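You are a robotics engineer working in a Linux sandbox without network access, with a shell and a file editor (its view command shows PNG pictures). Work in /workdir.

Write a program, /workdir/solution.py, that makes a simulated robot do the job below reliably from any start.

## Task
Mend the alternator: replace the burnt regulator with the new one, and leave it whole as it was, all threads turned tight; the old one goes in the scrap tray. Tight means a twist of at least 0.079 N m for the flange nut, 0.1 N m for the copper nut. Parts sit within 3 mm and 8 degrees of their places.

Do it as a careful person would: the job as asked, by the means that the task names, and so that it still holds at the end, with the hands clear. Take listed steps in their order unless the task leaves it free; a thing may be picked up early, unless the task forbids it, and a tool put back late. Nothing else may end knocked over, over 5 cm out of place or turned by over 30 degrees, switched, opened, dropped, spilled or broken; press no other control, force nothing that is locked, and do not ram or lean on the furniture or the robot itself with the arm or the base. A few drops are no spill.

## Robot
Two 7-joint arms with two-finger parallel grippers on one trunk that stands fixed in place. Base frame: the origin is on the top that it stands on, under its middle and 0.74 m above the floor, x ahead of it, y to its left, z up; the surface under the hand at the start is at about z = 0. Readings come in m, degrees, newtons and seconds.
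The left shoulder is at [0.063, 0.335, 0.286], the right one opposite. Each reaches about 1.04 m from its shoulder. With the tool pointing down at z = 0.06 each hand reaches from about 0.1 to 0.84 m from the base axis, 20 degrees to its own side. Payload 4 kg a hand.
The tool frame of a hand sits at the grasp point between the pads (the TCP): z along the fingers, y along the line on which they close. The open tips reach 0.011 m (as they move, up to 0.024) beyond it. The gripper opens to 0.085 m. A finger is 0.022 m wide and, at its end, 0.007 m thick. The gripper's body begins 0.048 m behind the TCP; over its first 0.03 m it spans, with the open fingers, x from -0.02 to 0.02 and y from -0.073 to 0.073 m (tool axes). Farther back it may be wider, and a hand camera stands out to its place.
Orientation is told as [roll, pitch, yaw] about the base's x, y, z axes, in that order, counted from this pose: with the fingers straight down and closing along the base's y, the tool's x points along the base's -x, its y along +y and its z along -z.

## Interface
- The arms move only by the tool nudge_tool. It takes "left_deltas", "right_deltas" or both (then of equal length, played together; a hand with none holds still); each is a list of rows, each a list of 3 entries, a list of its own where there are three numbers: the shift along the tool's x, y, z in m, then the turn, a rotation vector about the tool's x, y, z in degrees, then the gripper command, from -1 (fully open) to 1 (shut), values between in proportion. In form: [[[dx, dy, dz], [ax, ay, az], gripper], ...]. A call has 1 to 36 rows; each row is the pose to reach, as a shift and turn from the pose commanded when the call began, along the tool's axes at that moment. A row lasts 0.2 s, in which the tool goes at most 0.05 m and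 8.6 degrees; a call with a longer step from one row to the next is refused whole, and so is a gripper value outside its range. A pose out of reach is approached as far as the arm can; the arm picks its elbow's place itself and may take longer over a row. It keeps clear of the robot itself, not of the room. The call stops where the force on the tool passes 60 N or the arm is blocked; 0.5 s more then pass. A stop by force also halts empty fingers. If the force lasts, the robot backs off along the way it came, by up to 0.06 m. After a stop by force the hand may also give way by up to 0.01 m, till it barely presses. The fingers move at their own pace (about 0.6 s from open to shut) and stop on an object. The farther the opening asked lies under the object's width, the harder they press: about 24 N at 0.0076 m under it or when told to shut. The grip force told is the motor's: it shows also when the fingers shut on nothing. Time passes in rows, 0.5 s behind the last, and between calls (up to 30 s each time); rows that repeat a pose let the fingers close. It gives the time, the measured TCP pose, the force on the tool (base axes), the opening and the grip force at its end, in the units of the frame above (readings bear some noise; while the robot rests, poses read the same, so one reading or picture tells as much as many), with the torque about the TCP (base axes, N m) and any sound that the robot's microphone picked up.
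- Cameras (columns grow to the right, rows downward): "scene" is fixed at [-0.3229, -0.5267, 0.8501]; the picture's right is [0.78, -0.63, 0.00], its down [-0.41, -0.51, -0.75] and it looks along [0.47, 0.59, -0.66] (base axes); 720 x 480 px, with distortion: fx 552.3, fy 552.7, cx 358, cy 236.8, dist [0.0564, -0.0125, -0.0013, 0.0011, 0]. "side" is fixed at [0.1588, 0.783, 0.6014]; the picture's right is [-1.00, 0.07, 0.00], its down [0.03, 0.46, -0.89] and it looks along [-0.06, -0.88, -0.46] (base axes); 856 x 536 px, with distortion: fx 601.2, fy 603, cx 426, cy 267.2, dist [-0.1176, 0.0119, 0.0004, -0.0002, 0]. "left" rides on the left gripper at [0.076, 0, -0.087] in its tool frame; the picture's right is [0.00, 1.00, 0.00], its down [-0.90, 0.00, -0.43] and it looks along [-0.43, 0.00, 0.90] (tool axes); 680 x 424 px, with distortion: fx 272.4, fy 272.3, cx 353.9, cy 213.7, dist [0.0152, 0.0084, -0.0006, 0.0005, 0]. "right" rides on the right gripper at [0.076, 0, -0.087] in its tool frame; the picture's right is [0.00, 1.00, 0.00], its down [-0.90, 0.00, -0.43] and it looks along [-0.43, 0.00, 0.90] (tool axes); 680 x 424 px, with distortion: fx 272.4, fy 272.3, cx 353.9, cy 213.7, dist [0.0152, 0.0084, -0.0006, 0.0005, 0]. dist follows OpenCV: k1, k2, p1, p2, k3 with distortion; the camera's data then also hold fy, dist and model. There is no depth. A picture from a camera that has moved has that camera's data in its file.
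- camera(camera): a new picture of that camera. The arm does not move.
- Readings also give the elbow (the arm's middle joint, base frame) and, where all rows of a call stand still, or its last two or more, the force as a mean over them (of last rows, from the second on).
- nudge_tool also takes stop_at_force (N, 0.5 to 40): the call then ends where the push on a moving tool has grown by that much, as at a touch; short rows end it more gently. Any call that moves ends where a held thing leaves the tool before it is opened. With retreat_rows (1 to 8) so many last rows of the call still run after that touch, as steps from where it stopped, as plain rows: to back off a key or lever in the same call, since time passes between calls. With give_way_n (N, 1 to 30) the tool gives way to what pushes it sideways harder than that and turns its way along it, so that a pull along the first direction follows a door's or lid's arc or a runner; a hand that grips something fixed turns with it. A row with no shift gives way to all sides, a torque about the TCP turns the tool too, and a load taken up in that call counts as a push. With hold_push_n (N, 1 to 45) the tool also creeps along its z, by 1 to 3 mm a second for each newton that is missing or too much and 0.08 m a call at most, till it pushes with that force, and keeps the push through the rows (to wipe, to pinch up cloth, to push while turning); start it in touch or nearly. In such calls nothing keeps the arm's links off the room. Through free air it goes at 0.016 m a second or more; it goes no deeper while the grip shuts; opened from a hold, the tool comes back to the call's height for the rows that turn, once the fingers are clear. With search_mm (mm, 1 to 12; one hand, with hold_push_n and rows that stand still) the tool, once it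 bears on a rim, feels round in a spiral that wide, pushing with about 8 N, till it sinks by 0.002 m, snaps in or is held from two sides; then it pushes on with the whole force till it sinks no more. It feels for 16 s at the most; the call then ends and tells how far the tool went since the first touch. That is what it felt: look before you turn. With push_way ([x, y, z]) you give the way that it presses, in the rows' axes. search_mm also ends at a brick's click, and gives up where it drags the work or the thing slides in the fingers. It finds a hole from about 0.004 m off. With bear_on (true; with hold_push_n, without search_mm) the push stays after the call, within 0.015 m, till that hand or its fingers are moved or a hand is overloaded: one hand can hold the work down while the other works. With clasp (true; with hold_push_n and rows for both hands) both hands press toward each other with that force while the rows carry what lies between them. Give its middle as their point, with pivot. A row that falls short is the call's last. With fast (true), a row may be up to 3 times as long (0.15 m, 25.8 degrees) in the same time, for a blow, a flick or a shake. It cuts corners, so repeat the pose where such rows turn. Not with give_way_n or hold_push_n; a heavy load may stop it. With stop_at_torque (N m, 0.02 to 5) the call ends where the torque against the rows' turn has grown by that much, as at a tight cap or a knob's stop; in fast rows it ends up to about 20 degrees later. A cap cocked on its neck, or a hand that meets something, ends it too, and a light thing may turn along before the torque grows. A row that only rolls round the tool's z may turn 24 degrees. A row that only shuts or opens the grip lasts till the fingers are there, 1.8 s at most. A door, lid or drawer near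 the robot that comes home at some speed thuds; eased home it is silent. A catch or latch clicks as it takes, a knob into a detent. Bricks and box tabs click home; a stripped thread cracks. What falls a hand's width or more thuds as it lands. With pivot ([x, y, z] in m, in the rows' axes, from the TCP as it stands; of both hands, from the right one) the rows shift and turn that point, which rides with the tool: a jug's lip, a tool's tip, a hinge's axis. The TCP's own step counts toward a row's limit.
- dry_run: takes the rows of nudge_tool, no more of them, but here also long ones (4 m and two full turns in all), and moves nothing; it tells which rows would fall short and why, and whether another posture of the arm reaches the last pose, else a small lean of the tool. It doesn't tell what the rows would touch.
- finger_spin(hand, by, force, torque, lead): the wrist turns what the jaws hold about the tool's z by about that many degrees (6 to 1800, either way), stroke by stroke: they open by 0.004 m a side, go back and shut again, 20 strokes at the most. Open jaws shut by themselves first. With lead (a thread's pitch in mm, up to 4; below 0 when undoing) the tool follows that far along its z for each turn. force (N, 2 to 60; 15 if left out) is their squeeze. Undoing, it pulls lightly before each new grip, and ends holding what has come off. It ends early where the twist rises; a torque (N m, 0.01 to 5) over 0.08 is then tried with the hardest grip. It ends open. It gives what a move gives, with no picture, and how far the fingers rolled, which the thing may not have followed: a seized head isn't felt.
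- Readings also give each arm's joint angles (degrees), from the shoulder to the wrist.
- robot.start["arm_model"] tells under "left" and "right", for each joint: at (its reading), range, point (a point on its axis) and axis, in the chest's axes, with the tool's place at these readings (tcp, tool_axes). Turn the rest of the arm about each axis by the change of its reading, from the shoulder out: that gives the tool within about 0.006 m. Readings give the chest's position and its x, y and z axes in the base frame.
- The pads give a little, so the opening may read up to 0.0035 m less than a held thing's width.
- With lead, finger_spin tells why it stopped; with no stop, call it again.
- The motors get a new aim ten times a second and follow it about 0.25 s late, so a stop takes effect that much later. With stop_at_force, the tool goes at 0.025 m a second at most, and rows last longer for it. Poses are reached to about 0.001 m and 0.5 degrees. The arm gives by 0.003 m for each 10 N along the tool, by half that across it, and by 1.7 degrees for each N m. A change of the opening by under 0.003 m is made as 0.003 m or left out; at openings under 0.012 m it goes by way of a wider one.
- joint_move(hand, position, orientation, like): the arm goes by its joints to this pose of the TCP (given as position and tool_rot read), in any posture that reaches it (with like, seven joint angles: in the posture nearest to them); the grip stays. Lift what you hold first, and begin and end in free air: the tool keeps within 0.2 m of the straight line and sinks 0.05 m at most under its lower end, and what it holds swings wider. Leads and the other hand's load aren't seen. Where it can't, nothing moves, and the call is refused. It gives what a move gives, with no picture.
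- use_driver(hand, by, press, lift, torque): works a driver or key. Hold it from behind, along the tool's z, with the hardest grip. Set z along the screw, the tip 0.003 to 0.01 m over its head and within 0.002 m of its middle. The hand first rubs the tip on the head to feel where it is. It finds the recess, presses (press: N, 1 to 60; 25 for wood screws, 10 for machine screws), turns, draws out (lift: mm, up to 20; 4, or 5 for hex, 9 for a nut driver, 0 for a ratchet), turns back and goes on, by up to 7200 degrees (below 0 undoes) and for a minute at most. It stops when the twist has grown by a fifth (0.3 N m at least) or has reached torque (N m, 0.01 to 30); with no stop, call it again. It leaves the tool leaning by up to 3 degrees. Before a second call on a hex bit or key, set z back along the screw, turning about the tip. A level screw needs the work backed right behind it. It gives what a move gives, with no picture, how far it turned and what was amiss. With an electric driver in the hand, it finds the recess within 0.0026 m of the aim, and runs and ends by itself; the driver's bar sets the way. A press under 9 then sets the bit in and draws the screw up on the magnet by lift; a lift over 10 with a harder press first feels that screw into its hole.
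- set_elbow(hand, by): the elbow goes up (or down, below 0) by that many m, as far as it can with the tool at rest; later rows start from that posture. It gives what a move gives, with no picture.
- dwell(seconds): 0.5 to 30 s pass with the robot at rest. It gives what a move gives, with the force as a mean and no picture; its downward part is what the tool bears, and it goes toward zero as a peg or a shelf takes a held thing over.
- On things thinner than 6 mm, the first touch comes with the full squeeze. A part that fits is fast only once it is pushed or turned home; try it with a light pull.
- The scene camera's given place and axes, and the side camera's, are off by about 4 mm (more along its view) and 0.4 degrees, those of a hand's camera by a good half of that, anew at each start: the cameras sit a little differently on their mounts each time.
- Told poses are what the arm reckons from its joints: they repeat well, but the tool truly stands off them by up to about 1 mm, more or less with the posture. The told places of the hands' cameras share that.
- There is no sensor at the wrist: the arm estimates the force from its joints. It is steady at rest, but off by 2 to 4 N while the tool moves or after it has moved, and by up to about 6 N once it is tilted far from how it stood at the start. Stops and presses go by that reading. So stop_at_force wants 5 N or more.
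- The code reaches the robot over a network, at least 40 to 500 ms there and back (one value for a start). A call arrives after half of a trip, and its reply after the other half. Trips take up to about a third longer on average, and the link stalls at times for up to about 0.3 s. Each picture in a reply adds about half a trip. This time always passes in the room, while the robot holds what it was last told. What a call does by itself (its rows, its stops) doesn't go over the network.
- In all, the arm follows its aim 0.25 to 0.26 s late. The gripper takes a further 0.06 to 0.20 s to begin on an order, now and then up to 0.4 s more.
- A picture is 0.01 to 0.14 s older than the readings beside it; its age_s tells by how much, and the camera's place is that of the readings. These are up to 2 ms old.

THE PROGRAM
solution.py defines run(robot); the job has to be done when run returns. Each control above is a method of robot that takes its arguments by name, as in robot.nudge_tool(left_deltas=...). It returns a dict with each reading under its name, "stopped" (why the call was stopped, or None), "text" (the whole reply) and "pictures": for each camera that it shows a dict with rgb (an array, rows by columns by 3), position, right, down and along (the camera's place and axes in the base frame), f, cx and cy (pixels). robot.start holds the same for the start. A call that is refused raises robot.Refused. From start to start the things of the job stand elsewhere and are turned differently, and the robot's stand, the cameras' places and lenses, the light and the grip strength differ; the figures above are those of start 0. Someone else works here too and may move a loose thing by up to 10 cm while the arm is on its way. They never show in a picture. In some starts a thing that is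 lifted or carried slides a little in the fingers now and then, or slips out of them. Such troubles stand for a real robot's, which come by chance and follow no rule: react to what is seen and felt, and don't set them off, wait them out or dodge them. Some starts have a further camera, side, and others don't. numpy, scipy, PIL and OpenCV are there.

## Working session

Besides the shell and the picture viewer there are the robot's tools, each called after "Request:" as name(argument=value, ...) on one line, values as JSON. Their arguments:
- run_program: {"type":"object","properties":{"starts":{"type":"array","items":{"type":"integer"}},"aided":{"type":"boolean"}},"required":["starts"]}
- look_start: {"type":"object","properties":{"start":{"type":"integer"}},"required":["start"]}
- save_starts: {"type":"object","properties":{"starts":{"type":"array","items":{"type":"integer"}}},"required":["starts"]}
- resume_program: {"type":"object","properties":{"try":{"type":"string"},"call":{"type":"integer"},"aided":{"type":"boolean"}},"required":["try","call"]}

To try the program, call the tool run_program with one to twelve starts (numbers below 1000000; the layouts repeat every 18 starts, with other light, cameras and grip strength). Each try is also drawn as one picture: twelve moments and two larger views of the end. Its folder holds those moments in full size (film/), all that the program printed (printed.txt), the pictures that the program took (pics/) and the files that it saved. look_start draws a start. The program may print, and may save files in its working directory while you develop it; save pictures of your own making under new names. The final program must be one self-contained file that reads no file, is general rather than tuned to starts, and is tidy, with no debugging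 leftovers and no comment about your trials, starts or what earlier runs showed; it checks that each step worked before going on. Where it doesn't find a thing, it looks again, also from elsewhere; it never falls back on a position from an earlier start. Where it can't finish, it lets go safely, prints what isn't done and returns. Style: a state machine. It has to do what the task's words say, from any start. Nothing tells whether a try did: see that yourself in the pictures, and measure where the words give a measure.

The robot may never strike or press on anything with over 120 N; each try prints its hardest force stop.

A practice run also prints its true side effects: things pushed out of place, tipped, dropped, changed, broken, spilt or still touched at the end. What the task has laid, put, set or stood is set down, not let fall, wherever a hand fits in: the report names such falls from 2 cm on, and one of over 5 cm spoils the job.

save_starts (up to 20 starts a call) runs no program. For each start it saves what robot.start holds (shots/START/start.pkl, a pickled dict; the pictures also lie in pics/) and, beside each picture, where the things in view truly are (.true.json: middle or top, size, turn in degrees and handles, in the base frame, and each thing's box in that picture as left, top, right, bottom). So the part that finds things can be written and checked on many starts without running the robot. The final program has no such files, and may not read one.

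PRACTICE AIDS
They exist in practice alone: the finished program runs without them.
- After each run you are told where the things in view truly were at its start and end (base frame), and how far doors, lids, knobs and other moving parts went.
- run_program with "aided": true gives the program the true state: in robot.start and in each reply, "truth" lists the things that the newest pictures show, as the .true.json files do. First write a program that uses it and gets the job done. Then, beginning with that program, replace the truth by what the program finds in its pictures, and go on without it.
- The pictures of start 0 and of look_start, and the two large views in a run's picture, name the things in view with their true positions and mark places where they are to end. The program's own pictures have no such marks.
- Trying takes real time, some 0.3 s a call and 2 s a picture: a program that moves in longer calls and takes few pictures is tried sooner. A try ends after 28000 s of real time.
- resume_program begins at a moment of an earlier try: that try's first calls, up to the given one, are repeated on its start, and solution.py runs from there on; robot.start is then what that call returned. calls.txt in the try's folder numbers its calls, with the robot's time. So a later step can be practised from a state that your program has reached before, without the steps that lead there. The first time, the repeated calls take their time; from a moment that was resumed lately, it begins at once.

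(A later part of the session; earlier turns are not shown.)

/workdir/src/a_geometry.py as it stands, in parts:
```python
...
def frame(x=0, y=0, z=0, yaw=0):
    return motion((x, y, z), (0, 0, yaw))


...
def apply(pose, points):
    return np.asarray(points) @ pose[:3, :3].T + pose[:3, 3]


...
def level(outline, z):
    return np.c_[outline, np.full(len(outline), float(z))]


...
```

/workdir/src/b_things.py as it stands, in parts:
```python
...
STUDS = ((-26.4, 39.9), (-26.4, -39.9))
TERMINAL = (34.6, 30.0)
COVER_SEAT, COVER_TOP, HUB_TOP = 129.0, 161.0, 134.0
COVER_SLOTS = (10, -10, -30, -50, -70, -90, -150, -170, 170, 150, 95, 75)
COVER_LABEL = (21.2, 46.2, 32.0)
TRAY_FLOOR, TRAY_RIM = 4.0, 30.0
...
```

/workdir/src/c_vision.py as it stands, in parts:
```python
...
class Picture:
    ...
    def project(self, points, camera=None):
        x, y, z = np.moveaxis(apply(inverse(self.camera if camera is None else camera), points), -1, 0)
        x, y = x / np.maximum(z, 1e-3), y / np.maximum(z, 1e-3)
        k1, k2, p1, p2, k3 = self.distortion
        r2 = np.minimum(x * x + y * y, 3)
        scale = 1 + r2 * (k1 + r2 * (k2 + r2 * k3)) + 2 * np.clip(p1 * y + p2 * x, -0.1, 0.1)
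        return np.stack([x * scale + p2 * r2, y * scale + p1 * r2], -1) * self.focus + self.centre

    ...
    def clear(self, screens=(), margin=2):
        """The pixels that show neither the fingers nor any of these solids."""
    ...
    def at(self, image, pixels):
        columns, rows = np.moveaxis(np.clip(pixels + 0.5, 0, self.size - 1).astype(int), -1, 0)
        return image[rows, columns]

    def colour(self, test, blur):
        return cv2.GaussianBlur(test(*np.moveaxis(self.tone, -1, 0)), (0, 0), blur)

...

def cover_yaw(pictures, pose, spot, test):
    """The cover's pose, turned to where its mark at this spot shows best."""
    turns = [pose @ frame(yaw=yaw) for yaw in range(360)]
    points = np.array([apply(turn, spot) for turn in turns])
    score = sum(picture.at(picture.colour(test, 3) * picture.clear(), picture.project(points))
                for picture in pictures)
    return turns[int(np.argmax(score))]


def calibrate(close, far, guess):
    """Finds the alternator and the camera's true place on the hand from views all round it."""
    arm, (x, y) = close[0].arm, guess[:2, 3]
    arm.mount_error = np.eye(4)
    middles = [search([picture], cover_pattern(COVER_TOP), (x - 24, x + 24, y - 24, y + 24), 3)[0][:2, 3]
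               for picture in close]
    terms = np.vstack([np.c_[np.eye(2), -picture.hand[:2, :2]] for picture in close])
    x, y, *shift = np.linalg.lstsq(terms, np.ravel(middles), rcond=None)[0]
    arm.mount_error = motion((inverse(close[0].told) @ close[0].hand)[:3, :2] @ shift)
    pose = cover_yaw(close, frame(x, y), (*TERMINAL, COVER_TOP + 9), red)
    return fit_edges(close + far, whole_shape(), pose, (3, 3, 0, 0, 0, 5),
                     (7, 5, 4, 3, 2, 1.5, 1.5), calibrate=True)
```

View /workdir/tmp/b.png

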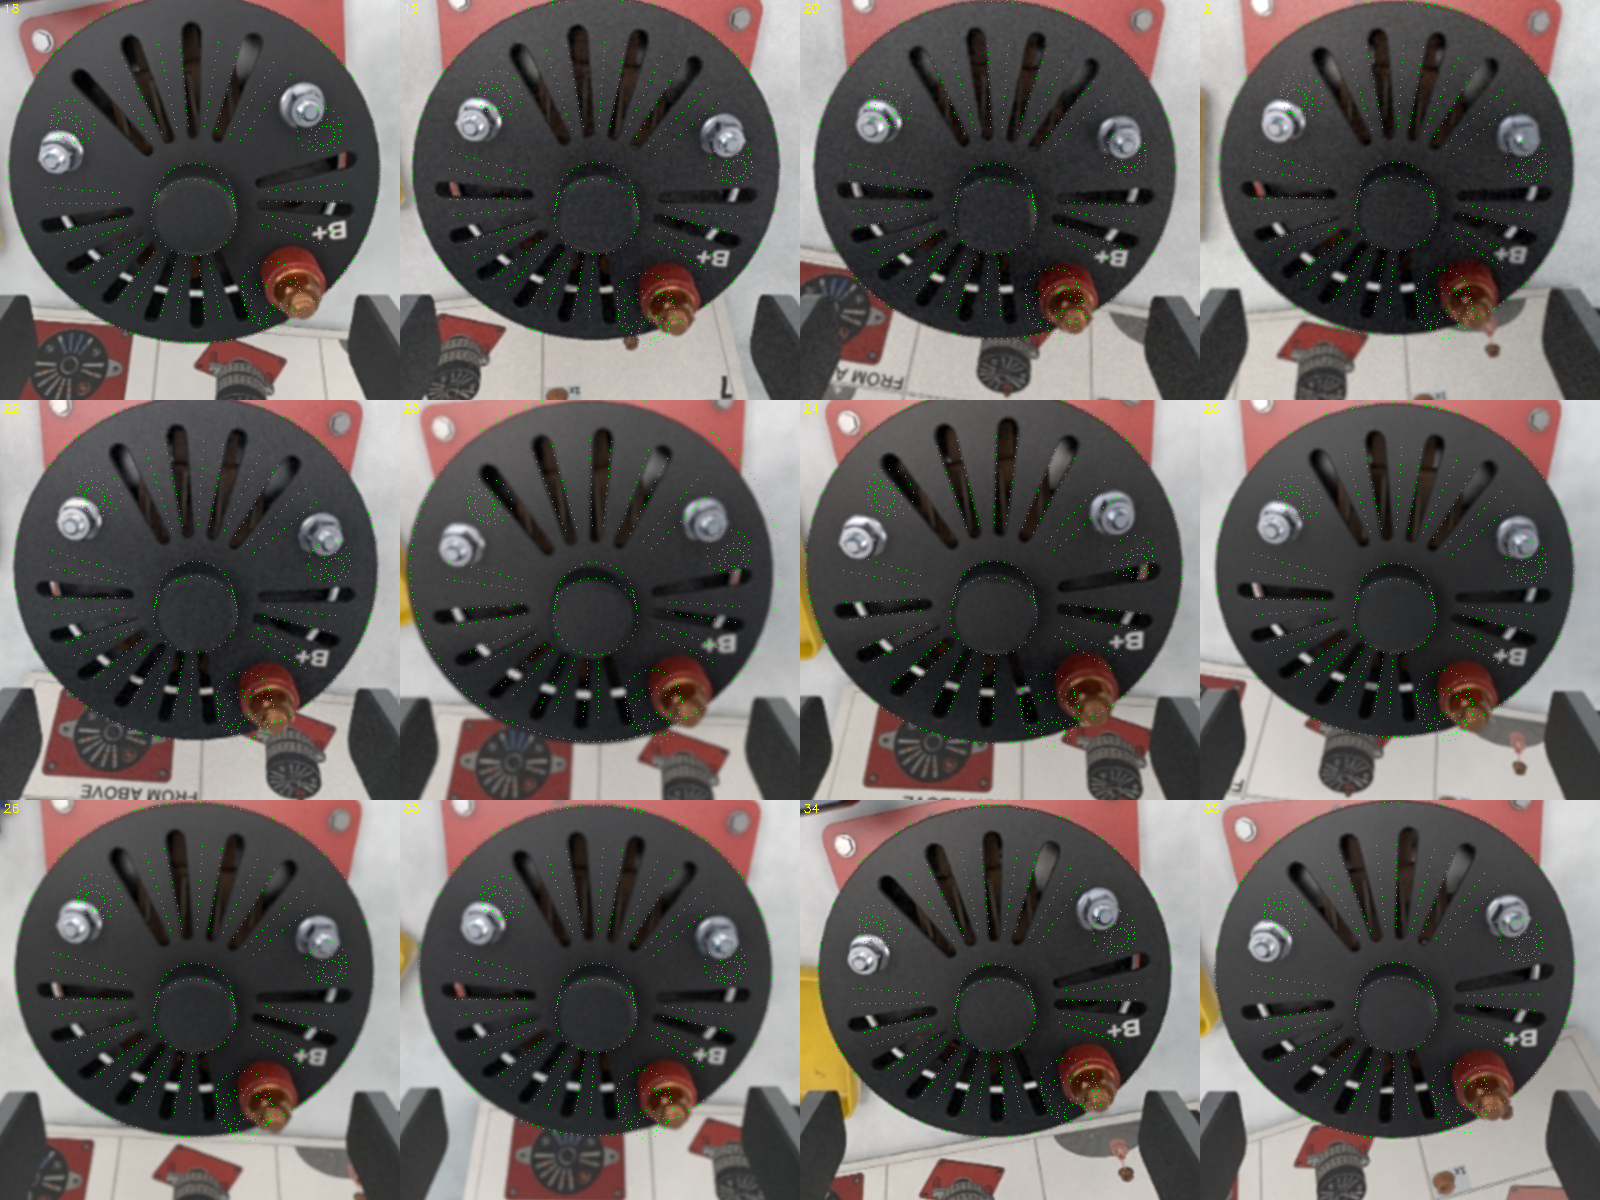

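View /workdir/tmp/a.png

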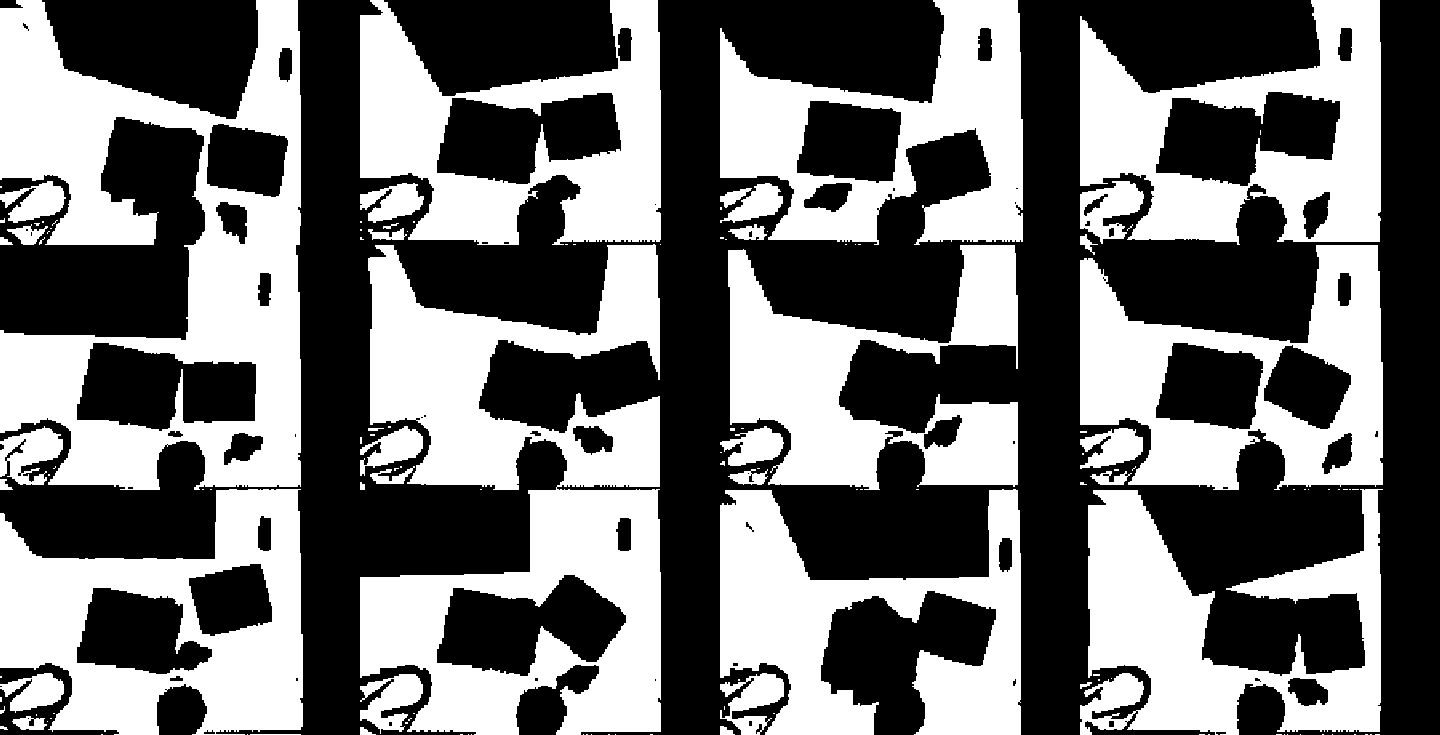

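```bash
cd /workdir; python3 - <<'E'
import re
s=open('src/c_vision.py').read()
a=s.index('def cover_yaw'); b=s.index('def calibrate')
s=s[:a]+'''def cover_yaw(pictures, pose, marks):
    """The cover's pose, turned to where these bright marks on it show best."""
    turns = [pose @ frame(yaw=yaw) for yaw in range(360)]
    points = np.array([apply(turn, marks) for turn in turns])
    score = sum(picture.at((1 - picture.colour(dark, 3)) * picture.clear(), picture.project(points))
                for picture in pictures)
    return turns[int(np.argmax(score.sum(1)))]


'''+s[b:]
s=s.replace("pose = cover_yaw(close, frame(x, y), (*TERMINAL, COVER_TOP + 9), red)","pose = cover_yaw(close, frame(x, y), [*level(STUDS, COVER_TOP + 6), (*COVER_LABEL, COVER_TOP)])")
open('src/c_vision.py','w').write(s)
s=open('src/b_things.py').read()
s=s.replace("COVER_LABEL = (21.2, 46.2, 32.0)","COVER_LABEL = (21.2, 46.2)")
open('src/b_things.py','w').write(s)
E
python3 dev/t1.py | grep alt; cat dev/e5.py dev/e6.py dev/e7.py dev/e8.py | head -150
```

```text
18 alt [2. 0.] 0.72 [-0.  -0.8  0.  -0.1] 0.88 [ 1.5 -0.5  3.6] [-0.17  0.09  0.02] 1
19 alt [0. 2.] 0.75 [-0.1  1.2  0.  -0.1] 0.87 [-1.7 -1.5  3.5] [0.04 0.33 0.04] 1
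20 alt [4. 0.] 0.75 [-0.3 -0.5  0.  -0.1] 0.86 [ 2.  -2.   0.4] [-0.03  0.05 -0.09] 1
21 alt [ 0. -4.] 0.72 [-1.   0.9  0.  -0.3] 0.76 [ 0.6  0.2 -2.8] [-0.43 -0.31  0.27] 1
22 alt [ 2. -2.] 0.75 [0.1 1.  0.  0. ] 0.88 [-0.6  1.9  1.9] [ 0.16  0.11 -0.08] 1
23 alt [ 2. -2.] 0.67 [ 0.4  0.7  0.  -0.2] 0.83 [ 1. -1.  2.] [-0.11  0.02  0.14] 1
24 alt [ 4. -2.] 0.68 [ 0.3  0.9  0.  -0.1] 0.87 [ 3.1 -0.6  6.4] [-0.12  0.12 -0.1 ] 1
25 alt [2. 2.] 0.74 [1.1 0.1 0.  0.2] 0.86 [ 0.4 -2.1 -1. ] [ 0.31  0.24 -0.47] 1
26 alt [6. 0.] 0.73 [ 1.3 -0.6  0.   0.1] 0.84 [ 1.  -2.2 -0.7] [-0.12  0.33 -0.14] 1
33 alt [ 2. -2.] 0.73 [-1.2  0.6  0.  -0. ] 0.84 [ 0.8 -0.1 -3.4] [-0.24  0.25  0.15] 1
34 alt [0. 0.] 0.67 [-0.3 -0.1  0.  -0.2] 0.89 [ 0.9 -0.5 -3.9] [-0.23 -0.11 -0.05] 1
35 alt [0. 0.] 0.66 [-0.6  1.   0.  -0.1] 0.89 [-1.8  0.4 -0.5] [0.18 0.03 0.31] 1

def run(robot):
    s = robot.start
    L = Arm(robot,'left',s)
    def snap(tag):
        brief(L,tag); robot.camera(camera='left')
    L.move([0.15,0.07,0.25],down(90),g=-1)
    L.move([0.15,0.07,0.25],down(0),g=grip(0.04))
    L.move([0.151,0.07,0.19]); L.move([0.151,0.07,0.169],step=0.01,stop_at_force=8); snap('at guard')
    L.move(g=1,hold=0); snap('shut')
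    for z in (0.171,0.174,0.18,0.20):
        L.move([0.151,0.07,z],step=0.002,hold=2); brief(L,'lift'); ptr(L.r,'slip ring guard')
    L.move([0.151,0.07,0.24]); snap('held')
    L.move([0.27,0.12,0.24]); L.move([0.27,0.12,0.05]); L.move([0.27,0.12,0.035],step=0.004,hold=2); snap('set')
    L.move(g=grip(0.04),hold=0); L.move([0.27,0.12,0.08]); snap('guard on table'); ptr(L.r,'slip ring guard')
    L.move([0.27,0.12,0.26],g=-1)
    for yaw,tilt,dist in [(-80,12,0.16),(-30,15,0.16),(0,0,0.15),(90,35,0.16),(135,30,0.17),(180,30,0.17)]:
        p,R=view(L,[0.125,0.07,0.145],yaw,tilt,dist)
        L.move([L.p[0],L.p[1],0.27]); L.move([p[0],p[1],0.27],R); L.move(p,R); snap(f'view {yaw}')
    L.move([0.15,0.07,0.3]); L.move([0.15,0.07,0.3],down(90)); L.move([0.15,0.07,0.22]); snap('top')

def run(robot):
    t0=time.time()
    s = robot.start
    L = Arm(robot,'left',s); Rr = Arm(robot,'right',s)
    T={t['name']:t for t in s['truth']}
    L.move([0.3,0.25,0.42])
    Rr.move([0.21,-0.20,0.38],down(0,15)); robot.camera(camera='right'); brief(Rr,'survey')
    Rr.move([0.30,-0.52,0.42],down(0))
    L.move([0.21,0.18,0.38],down(0,15)); robot.camera(camera='left'); brief(L,'survey')
    L.move([0.34,0.0,0.38],down(0,5)); robot.camera(camera='left'); brief(L,'survey')
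    c=np.array(T['alternator cover']['centre']); 
    for yaw in (0,90,180):
        R=down(yaw); p=np.array([c[0],c[1],0.215])+R@[-0.012,0,0]
        L.move([L.p[0],L.p[1],max(L.p[2],0.22)]); L.move(p,R); robot.camera(camera='left'); brief(L,'alt')
    L.move([0.25,0.1,0.3],down(90))
    reg=T.get('new regulator')
    if reg:
        a=math.radians(reg['yaw']-90); p=np.array(reg['centre'])+0.012*np.array([math.cos(a),math.sin(a),0]); p[2]=0.024
        for A in (L,Rr):
            for yaw in (reg['yaw']+90,reg['yaw']-90):
                R=down(yaw); rv=Rot.from_matrix(A.R.T@R).as_rotvec(degrees=True)
                rows=[[list(map(float,A.R.T@(q-A.p))),list(map(float,rv)),0.0] for q in (np.array([p[0],p[1],0.25]),p)]
                r=robot.dry_run(**{A.hand+'_deltas':rows}); print(A.hand,p.round(3),yaw,{k:v for k,v in r.items() if k not in('truth','pictures')})
    print('real',time.time()-t0, time.time())

def run(robot):
    L = Arm(robot,'left'); Rr = Arm(robot,'right')
    C=np.array([0.1497,0.0702,0])
    Rr.move([0.30,-0.55,0.42])
    # guard
    L.move(C+[0.002,0,0.21],down(180),g=grip(0.04)); L.move(C+[0.002,0,0.169],step=0.01); L.jaws(1); L.snap('guard shut')
    L.move(C+[0.002,0,0.25],step=0.015); L.snap('guard held')
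    L.move([0.25,-0.3,0.3]); L.move([0.25,-0.3,0.3],down(90)); L.move([0.29,-0.28,0.06]); L.move([0.29,-0.28,0.0345],step=0.005,hold=2,free=False); L.snap('guard set')
    L.jaws(grip(0.04)); L.move([0.29,-0.28,0.07],step=0.01); L.snap('guard left'); ptr(L.r,'slip ring guard')
    L.move([0.29,-0.28,0.10]); L.move([0.29,-0.28,0.10],down(0)); L.snap('guard v'); 
    L.move([0.29,-0.28,0.3])
    # burnt regulator
    G=C+[-0.047,0,0]
    L.move(G+[0,0,0.25],down(180),g=grip(0.058)); L.move(G+[0,0,0.19]); L.snap('over burnt'); L.move(G+[0,0,0.159],step=0.005,stop_at_force=8); L.snap('at burnt'); L.jaws(1); L.snap('burnt shut')
    for z in (0.162,0.168,0.18,0.205):
        L.move(G+[0,0,z],step=0.003,hold=2,free=False); L.brief('lift'); ptr(L.r,'burnt regulator')
    L.snap('held'); L.move(G+[0,0,0.26]); L.snap('held')
    L.move([0.144,-0.165,0.26]); L.move([0.144,-0.165,0.05]); L.move([0.144,-0.165,0.029],step=0.004,hold=2,free=False); L.snap('in tray'); L.jaws(grip(0.058)); L.move([0.144,-0.165,0.12]); L.snap('tray'); ptr(L.r,'burnt regulator')
    L.move([0.144,-0.165,0.26]); L.move(C+[0,0,0.26],down(90)); L.move(C+[0,0,0.215]); L.snap('bare'); L.move(C+[-0.03,0,0.215],down(180)); L.snap('bare'); L.move(C+[0,0,0.26])
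    # new regulator
    a=math.radians(38-90); P=np.array([0.009,-0.135,0])+0.014*np.array([math.cos(a),math.sin(a),0])
    L.move([0.13,-0.15,0.26]); L.move([0.1,-0.15,0.2],down(90)); L.move([0.05,-0.15,0.09],down(90)); L.snap('new'); L.move([0.05,-0.14,0.09],down(180)); L.snap('new')
    L.move([0.1,-0.15,0.2],down(180)); L.move([0.1,-0.15,0.2],down(-52)); L.brief('turned')
    L.move(P+[0,0,0.2]); L.brief('above');  L.move(P+[0,0,0.07],stop_at_force=10); L.snap('new'); L.move(P+[0,0,0.025],step=0.01,stop_at_force=8); L.snap('at new'); L.jaws(1); L.snap('new shut')
    L.move(P+[0,0,0.1],step=0.02); L.snap('new held'); ptr(L.r,'new regulator')
    L.move([0.1,-0.15,0.26]); L.move(G+[0,0,0.26],down(180)); L.move(G+[0,0,0.204]); L.snap('over studs'); ptr(L.r,'new regulator')

def look(L,*names):
    r=L.robot.dwell(seconds=0.5); L.r=r; ptr(r,*names)
def run(robot):
    L = Arm(robot,'left')
    C=np.array([0.1497,0.0702,0]); G=C+[-0.047,0,0]
    S1=C+[-0.0264,0.040,0]; S2=C+[-0.0264,-0.040,0]; B=C+[0.0347,0.030,0]
    L.move(G+[0,0,0.202],down(180),hold=2); L.move(G+[0,0,0.201],hold=2); L.brief('aligned')
    for z in (0.195,0.185,0.17,0.158):
        L.move(G+[0,0,z],step=0.003,hold=1,free=False,stop_at_force=8); L.brief('down'); ptr(L.r,'new regulator')
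    L.snap('seated'); L.jaws(grip(0.056)); L.move(G+[0,0,0.215],step=0.02); L.snap('left'); ptr(L.r,'new regulator')
    # guard
    L.move(G+[0,0,0.3],g=grip(0.04)); L.move([0.29,-0.28,0.3],down(90)); L.move([0.29,-0.28,0.07]); L.move([0.29,-0.28,0.035],step=0.01); L.jaws(1); L.brief('guard shut')
    L.move([0.29,-0.28,0.3]); L.move(C+[0.002,0,0.3],down(180)); L.move(C+[0.002,0,0.195]); L.snap('guard over')
    for z in (0.185,0.177,0.168):
        L.move(C+[0.002,0,z],step=0.003,hold=1,free=False,stop_at_force=8); L.brief('down'); ptr(L.r,'slip ring guard')
    L.jaws(grip(0.04)); L.move(C+[0.002,0,0.215],step=0.02); L.snap('guard left'); ptr(L.r,'slip ring guard')
    # cover
    L.move(C+[0,0,0.3],g=grip(0.045)); L.move([0.42,0.37,0.3],down(0)); L.move([0.42,0.37,0.12]); L.snap('cover'); L.move([0.42,0.37,0.055],step=0.02); L.jaws(1); L.snap('cover shut')
    L.move([0.42,0.37,0.3]); L.move(C+[0,0,0.3]); L.move(C+[0,0,0.25]); L.snap('cover over'); ptr(L.r,'alternator cover')
    for z in (0.235,0.215,0.205,0.195,0.186):
        L.move(C+[0,0,z],step=0.003,hold=1,free=False,stop_at_force=8); L.brief('down'); ptr(L.r,'alternator cover')
    L.jaws(grip(0.045)); L.move(C+[0,0,0.215],step=0.02); L.snap('cover left'); ptr(L.r,'alternator cover')
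    # nut 1
    L.move(C+[0,0,0.3],g=grip(0.03)); L.move([0.32,0.29,0.3]); L.move([0.32,0.29,0.07],down(1)); L.snap('nut'); L.move([0.32,0.29,0.026],step=0.02); L.snap('at nut'); L.jaws(1); L.snap('nut shut')
    L.move([0.32,0.29,0.3]); L.move(S1+[0,0,0.3],down(120)); L.move(S1+[0,0,0.205]); L.snap('nut over'); ptr(L.r,'flange nut')
    for z in (0.198,0.195,0.193):
        L.move(S1+[0,0,z],step=0.002,hold=2,free=False,stop_at_force=8); L.snap('down'); ptr(L.r,'flange nut')
    for k in range(9):
        r=robot.finger_spin(hand='left',by=360,lead=1.0,torque=0.12); L.sync(r); L.brief('spin'); note(r); ptr(r,'flange nut')
        if 'fingers rolled: 360' not in r['text']: break
    L.g=grip(r['left_width']); L.snap('spun'); L.move(S1+[0,0,0.215],step=0.01); L.snap('left'); ptr(L.r,'flange nut')
```

```bash
cd /workdir; ls runs/006_start0 runs/011_start0; head -c 3500 runs/006_start0/printed.txt; echo; echo ....; grep -v TRUTH runs/011_start0/log.txt | cut -c1-170 | sed -n 1,75p
```

```text
runs/006_start0:
calls.txt
film
film.png
pics
printed.txt
solution.py

runs/011_start0:
calls.txt
film
film.png
log.txt
pics
printed.txt
solution.py
[7] ready p=[0.1849, 0.1003, 0.2304] rot=[0.0, 0.0, -30.2] F=[0.6, -0.2, 1.1] Tz=0.02 w=0.024 gf=0.1 q7=149.3 
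[9] down p=[0.1852, 0.1003, 0.1988] rot=[0.0, 0.1, -30.0] F=[-0.5, 0.0, 0.0] Tz=-0.06 w=0.024 gf=0.0 q7=147.2 
[16] stroke 0 lag=1.8 p=[0.1851, 0.1004, 0.2002] rot=[0.0, -0.1, -90.2] F=[0.8, -2.5, -6.4] Tz=0.02 w=0.0132 gf=23.7 q7=-149.9 
       [0.185, 0.1, 0.178] -151.0 [0.174, 0.183]
[28] stroke 1 lag=2.1 p=[0.185, 0.1003, 0.201] rot=[0.1, -0.1, -90.0] F=[-0.2, -2.3, -7.2] Tz=0.02 w=0.0132 gf=24.7 q7=-150.9 
       [0.185, 0.1, 0.18] 149.0 [0.175, 0.184]
[39] stroke 2 lag=2.0 p=[0.185, 0.1, 0.2021] rot=[0.0, -0.1, -90.0] F=[-0.1, -1.1, -7.1] Tz=0.0 w=0.0127 gf=23.6 q7=-151.5 
       [0.185, 0.1, 0.181] 90.0 [0.176, 0.185]
[50] stroke 3 lag=1.7 p=[0.1849, 0.0999, 0.2035] rot=[0.1, 0.1, -90.1] F=[0.6, -2.0, -7.7] Tz=0.0 w=0.0127 gf=24.1 q7=-151.4 
       [0.185, 0.1, 0.182] 30.0 [0.177, 0.186]
[61] stroke 4 lag=1.8 p=[0.1852, 0.0997, 0.2044] rot=[-0.1, -0.3, -90.1] F=[-1.1, -0.6, -5.3] Tz=0.06 w=0.0127 gf=23.6 q7=-151.0 
       [0.185, 0.1, 0.183] -30.0 [0.178, 0.187]
[72] stroke 5 lag=2.1 p=[0.1851, 0.1, 0.2051] rot=[0.1, -0.1, -90.0] F=[0.1, -1.3, -8.2] Tz=0.11 w=0.0127 gf=23.7 q7=-152.3 
       [0.185, 0.1, 0.184] -90.0 [0.179, 0.188]
[83] stroke 6 lag=2.0 p=[0.1852, 0.1, 0.2063] rot=[0.0, -0.1, -90.2] F=[1.1, -2.3, -6.7] Tz=0.01 w=0.0127 gf=23.5 q7=-151.4 
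       [0.185, 0.1, 0.185] -150.0 [0.18, 0.189]
[95] stroke 7 lag=0.1 p=[0.185, 0.1002, 0.2092] rot=[0.0, 0.1, -90.1] F=[-1.1, -1.0, -1.2] Tz=-0.05 w=0.0127 gf=24.8 q7=-152.1 
       [0.185, 0.1, 0.187] 150.0 [0.183, 0.192]
[108] set p=[0.3001, 0.1997, 0.0265] rot=[0.0, 0.1, 0.1] F=[-2.1, -1.3, 4.4] Tz=0.01 w=0.0127 gf=24.1 q7=154.6 
    TRUTH copper nut [0.3, 0.2, 0.005] -120.0 0 [0.0, 0.009]
[119] bush p=[0.1854, 0.1001, 0.1867] rot=[0.0, 0.1, 0.1] F=[0.6, -1.5, 0.0] Tz=-0.01 w=0.0209 gf=23.7 q7=116.6 
[127] set p=[0.3107, 0.2501, 0.0263] rot=[0.0, 0.1, 0.1] F=[-0.3, -1.5, -0.5] Tz=0.11 w=0.0209 gf=24.0 q7=156.5 
    TRUTH insulating bush [0.31, 0.25, 0.006] -90.0 0 [0.0, 0.012]
[137] ready p=[0.1244, 0.1101, 0.2292] rot=[-0.2, 0.1, -30.3] F=[-0.8, -1.3, 0.7] Tz=-0.06 w=0.0211 gf=0.1 q7=141.8 
[139] down p=[0.1238, 0.1107, 0.1872] rot=[-0.2, 0.1, -30.1] F=[-0.8, -1.6, -0.2] Tz=0.04 w=0.0211 gf=0.0 q7=137.6 
[146] stroke 0 lag=1.7 p=[0.1242, 0.1105, 0.1881] rot=[0.1, 0.1, -90.2] F=[1.0, -2.4, -6.8] Tz=-0.08 w=0.0101 gf=24.1 q7=-163.1 
       [0.124, 0.11, 0.166] -151.0 [0.162, 0.17]
[159] stroke 1 lag=2.2 p=[0.1243, 0.1101, 0.1885] rot=[0.0, 0.0, -90.0] F=[0.6, -2.7, -5.7] Tz=-0.05 w=0.0101 gf=23.7 q7=-163.0 
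       [0.124, 0.11, 0.167] 150.0 [0.163, 0.171]
[172] stroke 2 lag=2.1 p=[0.124, 0.1101, 0.1894] rot=[0.1, -0.1, -89.9] F=[0.8, -2.1, -7.1] Tz=-0.02 w=0.0101 gf=23.7 q7=-163.0 
       [0.124, 0.11, 0.168] 90.0 [0.164, 0.172]
[185] stroke 3 lag=2.2 p=[0.1241, 0.1104, 0.1901] rot=[0.1, -0.1, -90.1] F=[-0.3, -2.8, -7.9] Tz=-0.05 w=0.0101 gf=24.2 q7=-162.5 
       [0.124, 0.11, 0.169] 30.0 [0.164, 0.173]
[198] stroke 4 lag=1.7 p=[0.1243, 0.1104, 0.1915] rot=[-0.1, 0.0, -89.9] F=[0.9, -0.9, -4.2] Tz=0.01 w=0.0101 gf=23.7 q7=-162.5 
       [0.124, 0.11, 0.169] -30.0 [0.165, 0.174]
[212] stroke 5 lag=2.1 p=[0.1242, 0.11, 0.1919] rot=[0.1, -0.1, -90.1] F=[-0.6, -2.9, -7.4] Tz=-0.03 w=0.0101 gf=23.8 q7=-162.4 
       [0.124, 0.11, 0.17] -90.0 [0.166, 0.175]
[225] stroke 6 lag=2.4 p=[0.1242, 0.1104, 0.1924] rot=[-0.1, 0.0, -90.1] F=[0.1, -1.7, -5.5] Tz=0.01 w=0.0101 gf=24.0
....
probe 0 rot -0.1 Tz 0.1 w 0.0101 ([0.124, 0.11, 0.165], 0.0, 0) None []
probe 3 rot -3.0 Tz 0.16 w 0.0101 ([0.124, 0.11, 0.165], -1.0, 0) None []
probe 6 rot -5.7 Tz 0.14 w 0.0103 ([0.124, 0.11, 0.165], -1.0, 0) None []
probe 9 rot -8.8 Tz 0.12 w 0.0108 ([0.124, 0.11, 0.165], -1.0, 0) None []
probe 12 rot -11.7 Tz 0.22 w 0.0108 ([0.124, 0.11, 0.165], -1.0, 0) None []
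probe 15 rot -14.7 Tz 0.11 w 0.0113 ([0.124, 0.11, 0.165], -2.0, 0) None []
probe 18 rot -18.0 Tz 0.17 w 0.0113 ([0.124, 0.11, 0.165], -2.0, 0) None []
probe 21 rot -20.9 Tz 0.13 w 0.0113 ([0.124, 0.11, 0.165], -2.0, 0) None []
probe 24 rot -23.8 Tz 0.12 w 0.0113 ([0.124, 0.11, 0.165], -2.0, 0) None []
probe 27 rot -26.9 Tz 0.0 w 0.0115 ([0.124, 0.11, 0.165], -2.0, 0) None []
probe 30 rot -29.9 Tz 0.01 w 0.0115 ([0.124, 0.11, 0.165], -2.0, 0) None []
probe 33 rot -32.9 Tz 0.08 w 0.0115 ([0.124, 0.11, 0.165], -2.0, 0) None []
probe 36 rot -36.0 Tz 0.03 w 0.0115 ([0.124, 0.11, 0.165], -2.0, 0) None []
probe 39 rot -39.1 Tz 0.11 w 0.0115 ([0.124, 0.11, 0.165], -2.0, 0) None []
open Tz 0.13 ([0.124, 0.11, 0.165], -2.0, 0)
[914] x p=[0.28, 0.1607, 0.2995] e=[ 0.   0.4 -0.3] rot=[0.1, -0.1, -119.8] F=[-0.1, -1.1, -1.0] Tz=-0.02 w=0.0305 gf=0.2 q7=-98.6 
[924] nut shut p=[0.2795, 0.1596, 0.0265] e=[-0.3 -0.3  0.4] rot=[-0.1, -0.1, 120.2] F=[-0.1, -0.4, -0.5] Tz=0.12 w=0.0101 gf=23.3 q7=89.6 
[933] nut over p=[0.1232, 0.0307, 0.2053] e=[-0.1  0.3  0.2] rot=[0.1, -0.1, -105.3] F=[1.1, -1.7, 0.1] Tz=0.05 w=0.0101 gf=23.5 q7=-135.0 
[936] down p=[0.1243, 0.0304, 0.1935] e=[1.  0.2 1. ] rot=[0.2, 0.0, -105.3] F=[0.2, 0.9, 0.1] Tz=0.0 w=0.0101 gf=24.1 q7=-133.0 
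    TEXT ['stopped in row 3 (left hand): the torque grew by the amount asked; the commanded pose is now the measured one']
[939] turn p=[0.1244, 0.0303, 0.1933] e=[0. 0. 0.] rot=[0.0, 0.2, -151.5] F=[1.1, -0.3, 0.9] Tz=0.08 w=0.0101 gf=23.8 q7=-91.1 stopped in row 3 (left hand): the torque gr
    ([0.124, 0.03, 0.171], 148.0, 0)
    TEXT ['stopped in row 3 (left hand): the torque grew by the amount asked; the commanded pose is now the measured one']
probe 0 rot 87.9 Tz -0.05 w 0.0132 ([0.124, 0.03, 0.171], 149.0, 0) None []
probe 3 rot 84.9 Tz -0.05 w 0.0132 ([0.124, 0.03, 0.171], 149.0, 0) None []
probe 6 rot 82.4 Tz 0.02 w 0.0132 ([0.124, 0.03, 0.171], 148.0, 0) None []
probe 9 rot 79.1 Tz 0.06 w 0.0127 ([0.124, 0.03, 0.171], 145.0, 0) None []
probe 12 rot 76.1 Tz 0.13 w 0.0127 ([0.124, 0.03, 0.171], 142.0, 0) None []
probe 15 rot 73.3 Tz -0.02 w 0.0127 ([0.124, 0.03, 0.171], 139.0, 0) None []
probe 18 rot 69.9 Tz -0.04 w 0.0127 ([0.124, 0.03, 0.171], 136.0, 0) None []
probe 21 rot 67.0 Tz 0.02 w 0.0127 ([0.124, 0.03, 0.171], 133.0, 0) None []
probe 24 rot 64.0 Tz -0.09 w 0.0127 ([0.124, 0.03, 0.171], 131.0, 0) None []
probe 27 rot 61.0 Tz -0.03 w 0.0127 ([0.124, 0.03, 0.171], 128.0, 0) None []
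probe 30 rot 58.2 Tz -0.01 w 0.0127 ([0.124, 0.03, 0.171], 125.0, 0) None []
probe 33 rot 55.2 Tz 0.02 w 0.0127 ([0.124, 0.03, 0.171], 122.0, 0) None []
probe 36 rot 52.3 Tz 0.02 w 0.0127 ([0.124, 0.03, 0.171], 119.0, 0) None []
probe 39 rot 49.3 Tz 0.0 w 0.0127 ([0.124, 0.03, 0.171], 116.0, 0) None []
open Tz 0.02 ([0.124, 0.03, 0.171], 116.0, 0)
[992] spin 0.2 p=[0.1241, 0.0301, 0.1872] e=[0. 0. 0.] rot=[0.1, 0.0, 49.1] F=[1.3, 0.3, -0.4] Tz=0.04 w=0.0209 gf=0.1 q7=74.7 
    TEXT ['fingers rolled: 120.0', 'strokes: 3']
([0.124, 0.03, 0.171], -4.0, 0)
[1008] spin 0.4 p=[0.1241, 0.03, 0.1868] e=[0. 0. 0.] rot=[0.1, 0.0, 48.7] F=[0.3, -0.7, -1.1] Tz=-0.02 w=0.0216 gf=0.2 q7=82.5 
    TEXT ['fingers rolled: 120.0', 'strokes: 3']
([0.124, 0.03, 0.17], -124.0, 0)
[1024] spin 1.0 p=[0.1248, 0.0306, 0.1866] e=[0. 0. 0.] rot=[0.2, -0.4, 48.9] F=[-0.4, -0.3, -2.0] Tz=-0.04 w=0.0221 gf=0.0 q7=86.3 
    TEXT ['fingers rolled: 120.0', 'strokes: 3']
([0.124, 0.03, 0.17], 117.0, 0)
[1031] bush p=[0.309, 0.2492, 0.0699] e=[-0.6 -0.5 -0.1] rot=[0.2, 0.2, 89.8] F=[-2.2, 0.3, -0.3] Tz=-0.02 w=0.0353 gf=0.2 q7=40.4 
[1034] bush shut p=[0.3103, 0.25, 0.0257] e=[ 0.2  0.  -0.1] rot=[0.1, 0.2, 89.9] F=[-0.9, 0.5, -0.7] Tz=0.04 w=0.0209 gf=23.9 q7=32.0 
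[1041] bush over p=[0.1848, 0.1004, 0.2205] e=[0.2 0.1 0.3] rot=[0.1, 0.3, 89.9] F=[-1.1, 0.8, 0.0] Tz=-0.03 w=0.0209 gf=23.6 q7=58.4 
[1045] down p=[0.185, 0.1, 0.1865] e=[ 0.6 -0.2  0.5] rot=[0.1, 0.2, 89.9] F=[-0.7, -0.2, 0.8] Tz=0.11 w=0.0209 gf=23.9 q7=63.0 
[1052] copper p=[0.2999, 0.2002, 0.0699] e=[-0.1  0.1 -0.1] rot=[0.0, -0.2, 119.8] F=[-0.1, -1.9, -0.5] Tz=-0.01 w=0.03 gf=0.1 q7=-10.8 
[1056] copper shut p=[0.2997, 0.1998, 0.026] e=[-0.2 -0.1 -0. ] rot=[-0.1, -0.2, 119.8] F=[-1.1, -0.6, -0.7] Tz=0.03 w=0.0127 gf=23.8 q7=-21.8 
[1065] nut over p=[0.1849, 0.1003, 0.2198] e=[ 0.3  0.1 -0.1] rot=[0.1, -0.1, -90.1] F=[0.3, 0.1, 0.8] Tz=-0.04 w=0.0127 gf=23.6 q7=-86.2 
[1068] down p=[0.185, 0.0999, 0.2066] e=[ 0.6 -0.3  0.6] rot=[0.1, -0.1, -90.1] F=[0.0, -0.6, 0.3] Tz=0.19 w=0.0127 gf=23.7 q7=-86.7 
[1074] turn p=[0.1854, 0.1001, 0.2053] e=[ 1.  -0.1  0.3] rot=[-0.1, 0.1, -29.8] F=[1.6, 0.4, -0.9] Tz=0.11 w=0.0127 gf=23.8 q7=157.7 
    ([0.185, 0.1, 0.184], 91.0, 0)
[1081] regrip p=[0.185, 0.0999, 0.2051] e=[ 0.6 -0.3  0.1] rot=[0.2, -0.2, -89.5] F=[3.5, -2.0, -0.7] Tz=0.03 w=0.0127 gf=24.1 q7=-87.6 
[1086] turn p=[0.1852, 0.1002, 0.2041] e=[0.8 0.  0.2] rot=[0.1, -0.2, -30.0] F=[-0.1, 0.9, 2.0] Tz=0.05 w=0.0127 gf=23.9 q7=157.3 
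    ([0.185, 0.1, 0.183], 150.0, 0)
[1093] regrip p=[0.185, 0.1001, 0.2043] e=[ 0.6 -0.1  0.4] rot=[0.2, -0.1, -89.7] F=[-0.4, 0.2, 0.9] Tz=0.07 w=0.0132 gf=23.9 q7=-87.7 
[1099] turn p=[0.1851, 0.1002, 0.2031] e=[0.7 0.  0.2] rot=[-0.2, 0.0, -29.9] F=[0.7, -2.5, -2.8] Tz=-0.06 w=0.0127 gf=23.4 q7=158.0 
    ([0.185, 0.1, 0.182], -150.0, 0)
[1106] regrip p=[0.1848, 0.0998, 0.2032] e=[ 0.4 -0.4  0.3] rot=[0.3, -0.1, -89.8] F=[0.3, -1.7, -0.8] Tz=-0.08 w=0.0127 gf=23.9 q7=-87.5 
    TEXT ['stopped in row 4 (left hand): the torque grew by the amount asked; the commanded pose is now the measured one']
[1108] turn p=[0.1846, 0.1, 0.2029] e=[0. 0. 0.] rot=[0.0, 0.1, -168.5] F=[0.4, -0.5, -1.0] Tz=0.04 w=0.0127 gf=23.5 q7=-36.0 stopped in row 4 (left hand): the torque gre
    ([0.185, 0.1, 0.182], 131.0, 0)
    TEXT ['stopped in row 4 (left hand): the torque grew by the amount asked; the commanded pose is now the measured one']
probe 0 rot 70.9 Tz -0.01 w 0.0163 ([0.185, 0.1, 0.182], 132.0, 0) None []
probe 3 rot 67.8 Tz 0.09 w 0.0161 ([0.185, 0.1, 0.182], 133.0, 0) None []
probe 6 rot 65.1 Tz 0.04 w 0.0161 ([0.185, 0.1, 0.182], 131.0, 0) None []
probe 9 rot 61.9 Tz 0.03 w 0.0161 ([0.185, 0.1, 0.182], 128.0, 0) None []
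probe 12 rot 59.1 Tz 0.02 w 0.0161 ([0.185, 0.1, 0.182], 125.0, 0) None []
probe 15 rot 56.0 Tz -0.08 w 0.0161 ([0.185, 0.1, 0.182], 122.0, 0) None []
probe 18 rot 52.9 Tz -0.07 w 0.0161 ([0.185, 0.1, 0.182], 119.0, 0) None []
```

```bash
cd /workdir; ls runs/011_start0/pics/*left.png | tr '\n' ' '; echo; ls runs/010_start0/pics/*left.png | xargs -n1 basename| tr '\n' ' '; echo; ls runs/009_start0/pics/*left.png | xargs -n1 basename| tr '\n' ' '; grep -E "^\[" runs/010_start0/log.txt | cut -c1-60 | head -40
```

```text
runs/011_start0/pics/294_left.png runs/011_start0/pics/323_left.png runs/011_start0/pics/327_left.png runs/011_start0/pics/329_left.png runs/011_start0/pics/359_left.png runs/011_start0/pics/362_left.png runs/011_start0/pics/366_left.png runs/011_start0/pics/368_left.png runs/011_start0/pics/373_left.png runs/011_start0/pics/376_left.png runs/011_start0/pics/380_left.png runs/011_start0/pics/382_left.png runs/011_start0/pics/416_left.png 
214_left.png 222_left.png 225_left.png 234_left.png 241_left.png 245_left.png 248_left.png 254_left.png 262_left.png 266_left.png 268_left.png 270_left.png 275_left.png 277_left.png 279_left.png 281_left.png 291_left.png 293_left.png 
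140_left.png 146_left.png 148_left.png 154_left.png 157_left.png 160_left.png 165_left.png 167_left.png 169_left.png 174_left.png 176_left.png 180_left.png 184_left.png 188_left.png 190_left.png 195_left.png 197_left.png 203_left.png 205_left.png 207_left.png 209_left.png 213_left.png [571] aligned p=[0.1026, 0.0698, 0.2009] e=[-0.1 -0.2 -0.1] 
[573] down p=[0.1027, 0.07, 0.1947] e=[ 0.  -0.2 -0.3] rot=[
[574] down p=[0.1028, 0.0697, 0.1851] e=[ 0.1 -0.5  0.1] rot
[576] down p=[0.103, 0.0702, 0.1698] e=[ 0.3  0.  -0.2] rot=
[578] down p=[0.1029, 0.0698, 0.1588] e=[ 0.2 -0.4  0.8] rot
[578] seated p=[0.1029, 0.0698, 0.1588] e=[ 0.2 -0.4  0.8] r
[582] left p=[0.1027, 0.0705, 0.2149] e=[ 0.   0.2 -0.1] rot
[593] guard shut p=[0.2897, -0.2799, 0.0357] e=[-0.2  0.   0
[601] guard over p=[0.1518, 0.0705, 0.1943] e=[ 0.1  0.2 -0.
[603] down p=[0.1521, 0.0697, 0.1849] e=[ 0.4 -0.5 -0.1] rot
[604] down p=[0.1522, 0.0699, 0.1769] e=[ 0.5 -0.3 -0.1] rot
[606] down p=[0.1519, 0.0695, 0.1694] e=[ 0.2 -0.7  1.4] rot
[609] guard left p=[0.152, 0.0697, 0.2149] e=[ 0.2 -0.3 -0.1
[618] cover p=[0.4197, 0.3705, 0.1199] e=[-0.2  0.3 -0.1] ro
[622] cover shut p=[0.4198, 0.3694, 0.0557] e=[-0.1 -0.6  0.
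[637] cover over p=[0.1495, 0.0701, 0.2496] e=[-0.1 -0.1 -0.
[640] down p=[0.1496, 0.0699, 0.2348] e=[-0.1 -0.3 -0.2] rot
[642] down p=[0.1496, 0.0695, 0.2152] e=[-0.1 -0.7  0.2] rot
[644] down p=[0.1497, 0.0703, 0.2053] e=[0.  0.1 0.3] rot=[-
[646] down p=[0.1497, 0.07, 0.1953] e=[ 0.  -0.2  0.3] rot=[
[647] down p=[0.1496, 0.0697, 0.1862] e=[-0.1 -0.5  0.2] rot
[650] cover left p=[0.1496, 0.07, 0.215] e=[-0.1 -0.1  0. ] 
[658] nut p=[0.3198, 0.2893, 0.0702] e=[-0.1 -0.4  0.1] rot=
[660] at nut p=[0.3199, 0.2901, 0.0254] e=[-0.1  0.1 -0.4] r
[662] nut shut p=[0.32, 0.2901, 0.0256] e=[ 0.   0.1 -0.2] r
[671] nut over p=[0.1237, 0.1099, 0.2053] e=[ 0.2 -0.2  0.2]
[673] down p=[0.1238, 0.11, 0.1979] e=[ 0.5 -0.2 -0.1] rot=[
[675] down p=[0.1242, 0.1099, 0.195] e=[ 0.9 -0.3  0. ] rot=
[677] down p=[0.1243, 0.1095, 0.1928] e=[ 1.  -0.7 -0.2] rot
[700] spin p=[0.1243, 0.1097, 0.1916] e=[0. 0. 0.] rot=[0.2,
[732] spin p=[0.1243, 0.1101, 0.1905] e=[0. 0. 0.] rot=[0.5,
[764] spin p=[0.1235, 0.111, 0.1897] e=[0. 0. 0.] rot=[0.5, 
[796] spin p=[0.1242, 0.1098, 0.1889] e=[0. 0. 0.] rot=[0.7,
[827] spin p=[0.1239, 0.1099, 0.1878] e=[0. 0. 0.] rot=[1.1,
[866] spin p=[0.1235, 0.1105, 0.1869] e=[0. 0. 0.] rot=[-0.5
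[866] spun p=[0.1235, 0.1105, 0.1869] e=[0. 0. 0.] rot=[-0.5
[868] left p=[0.1231, 0.11, 0.2147] e=[-0.1 -0.1 -0.2] rot=[
```

```bash
cd /workdir; A=runs/010_start0/pics; B=runs/011_start0/pics; C=runs/009_start0/pics; python3 dev/mont.py tmp/a.png 4 1.15 crop=190,110,520,400 gam=0.8 $A/262_left.png $A/268_left.png $A/270_left.png $A/275_left.png $B/359_left.png $B/366_left.png $B/373_left.png $B/380_left.png $A/234_left.png $A/248_left.png $C/157_left.png $C/213_left.png $C/148_left.png $C/160_left.png $A/225_left.png $A/241_left.png
```

```text
(no output)
```

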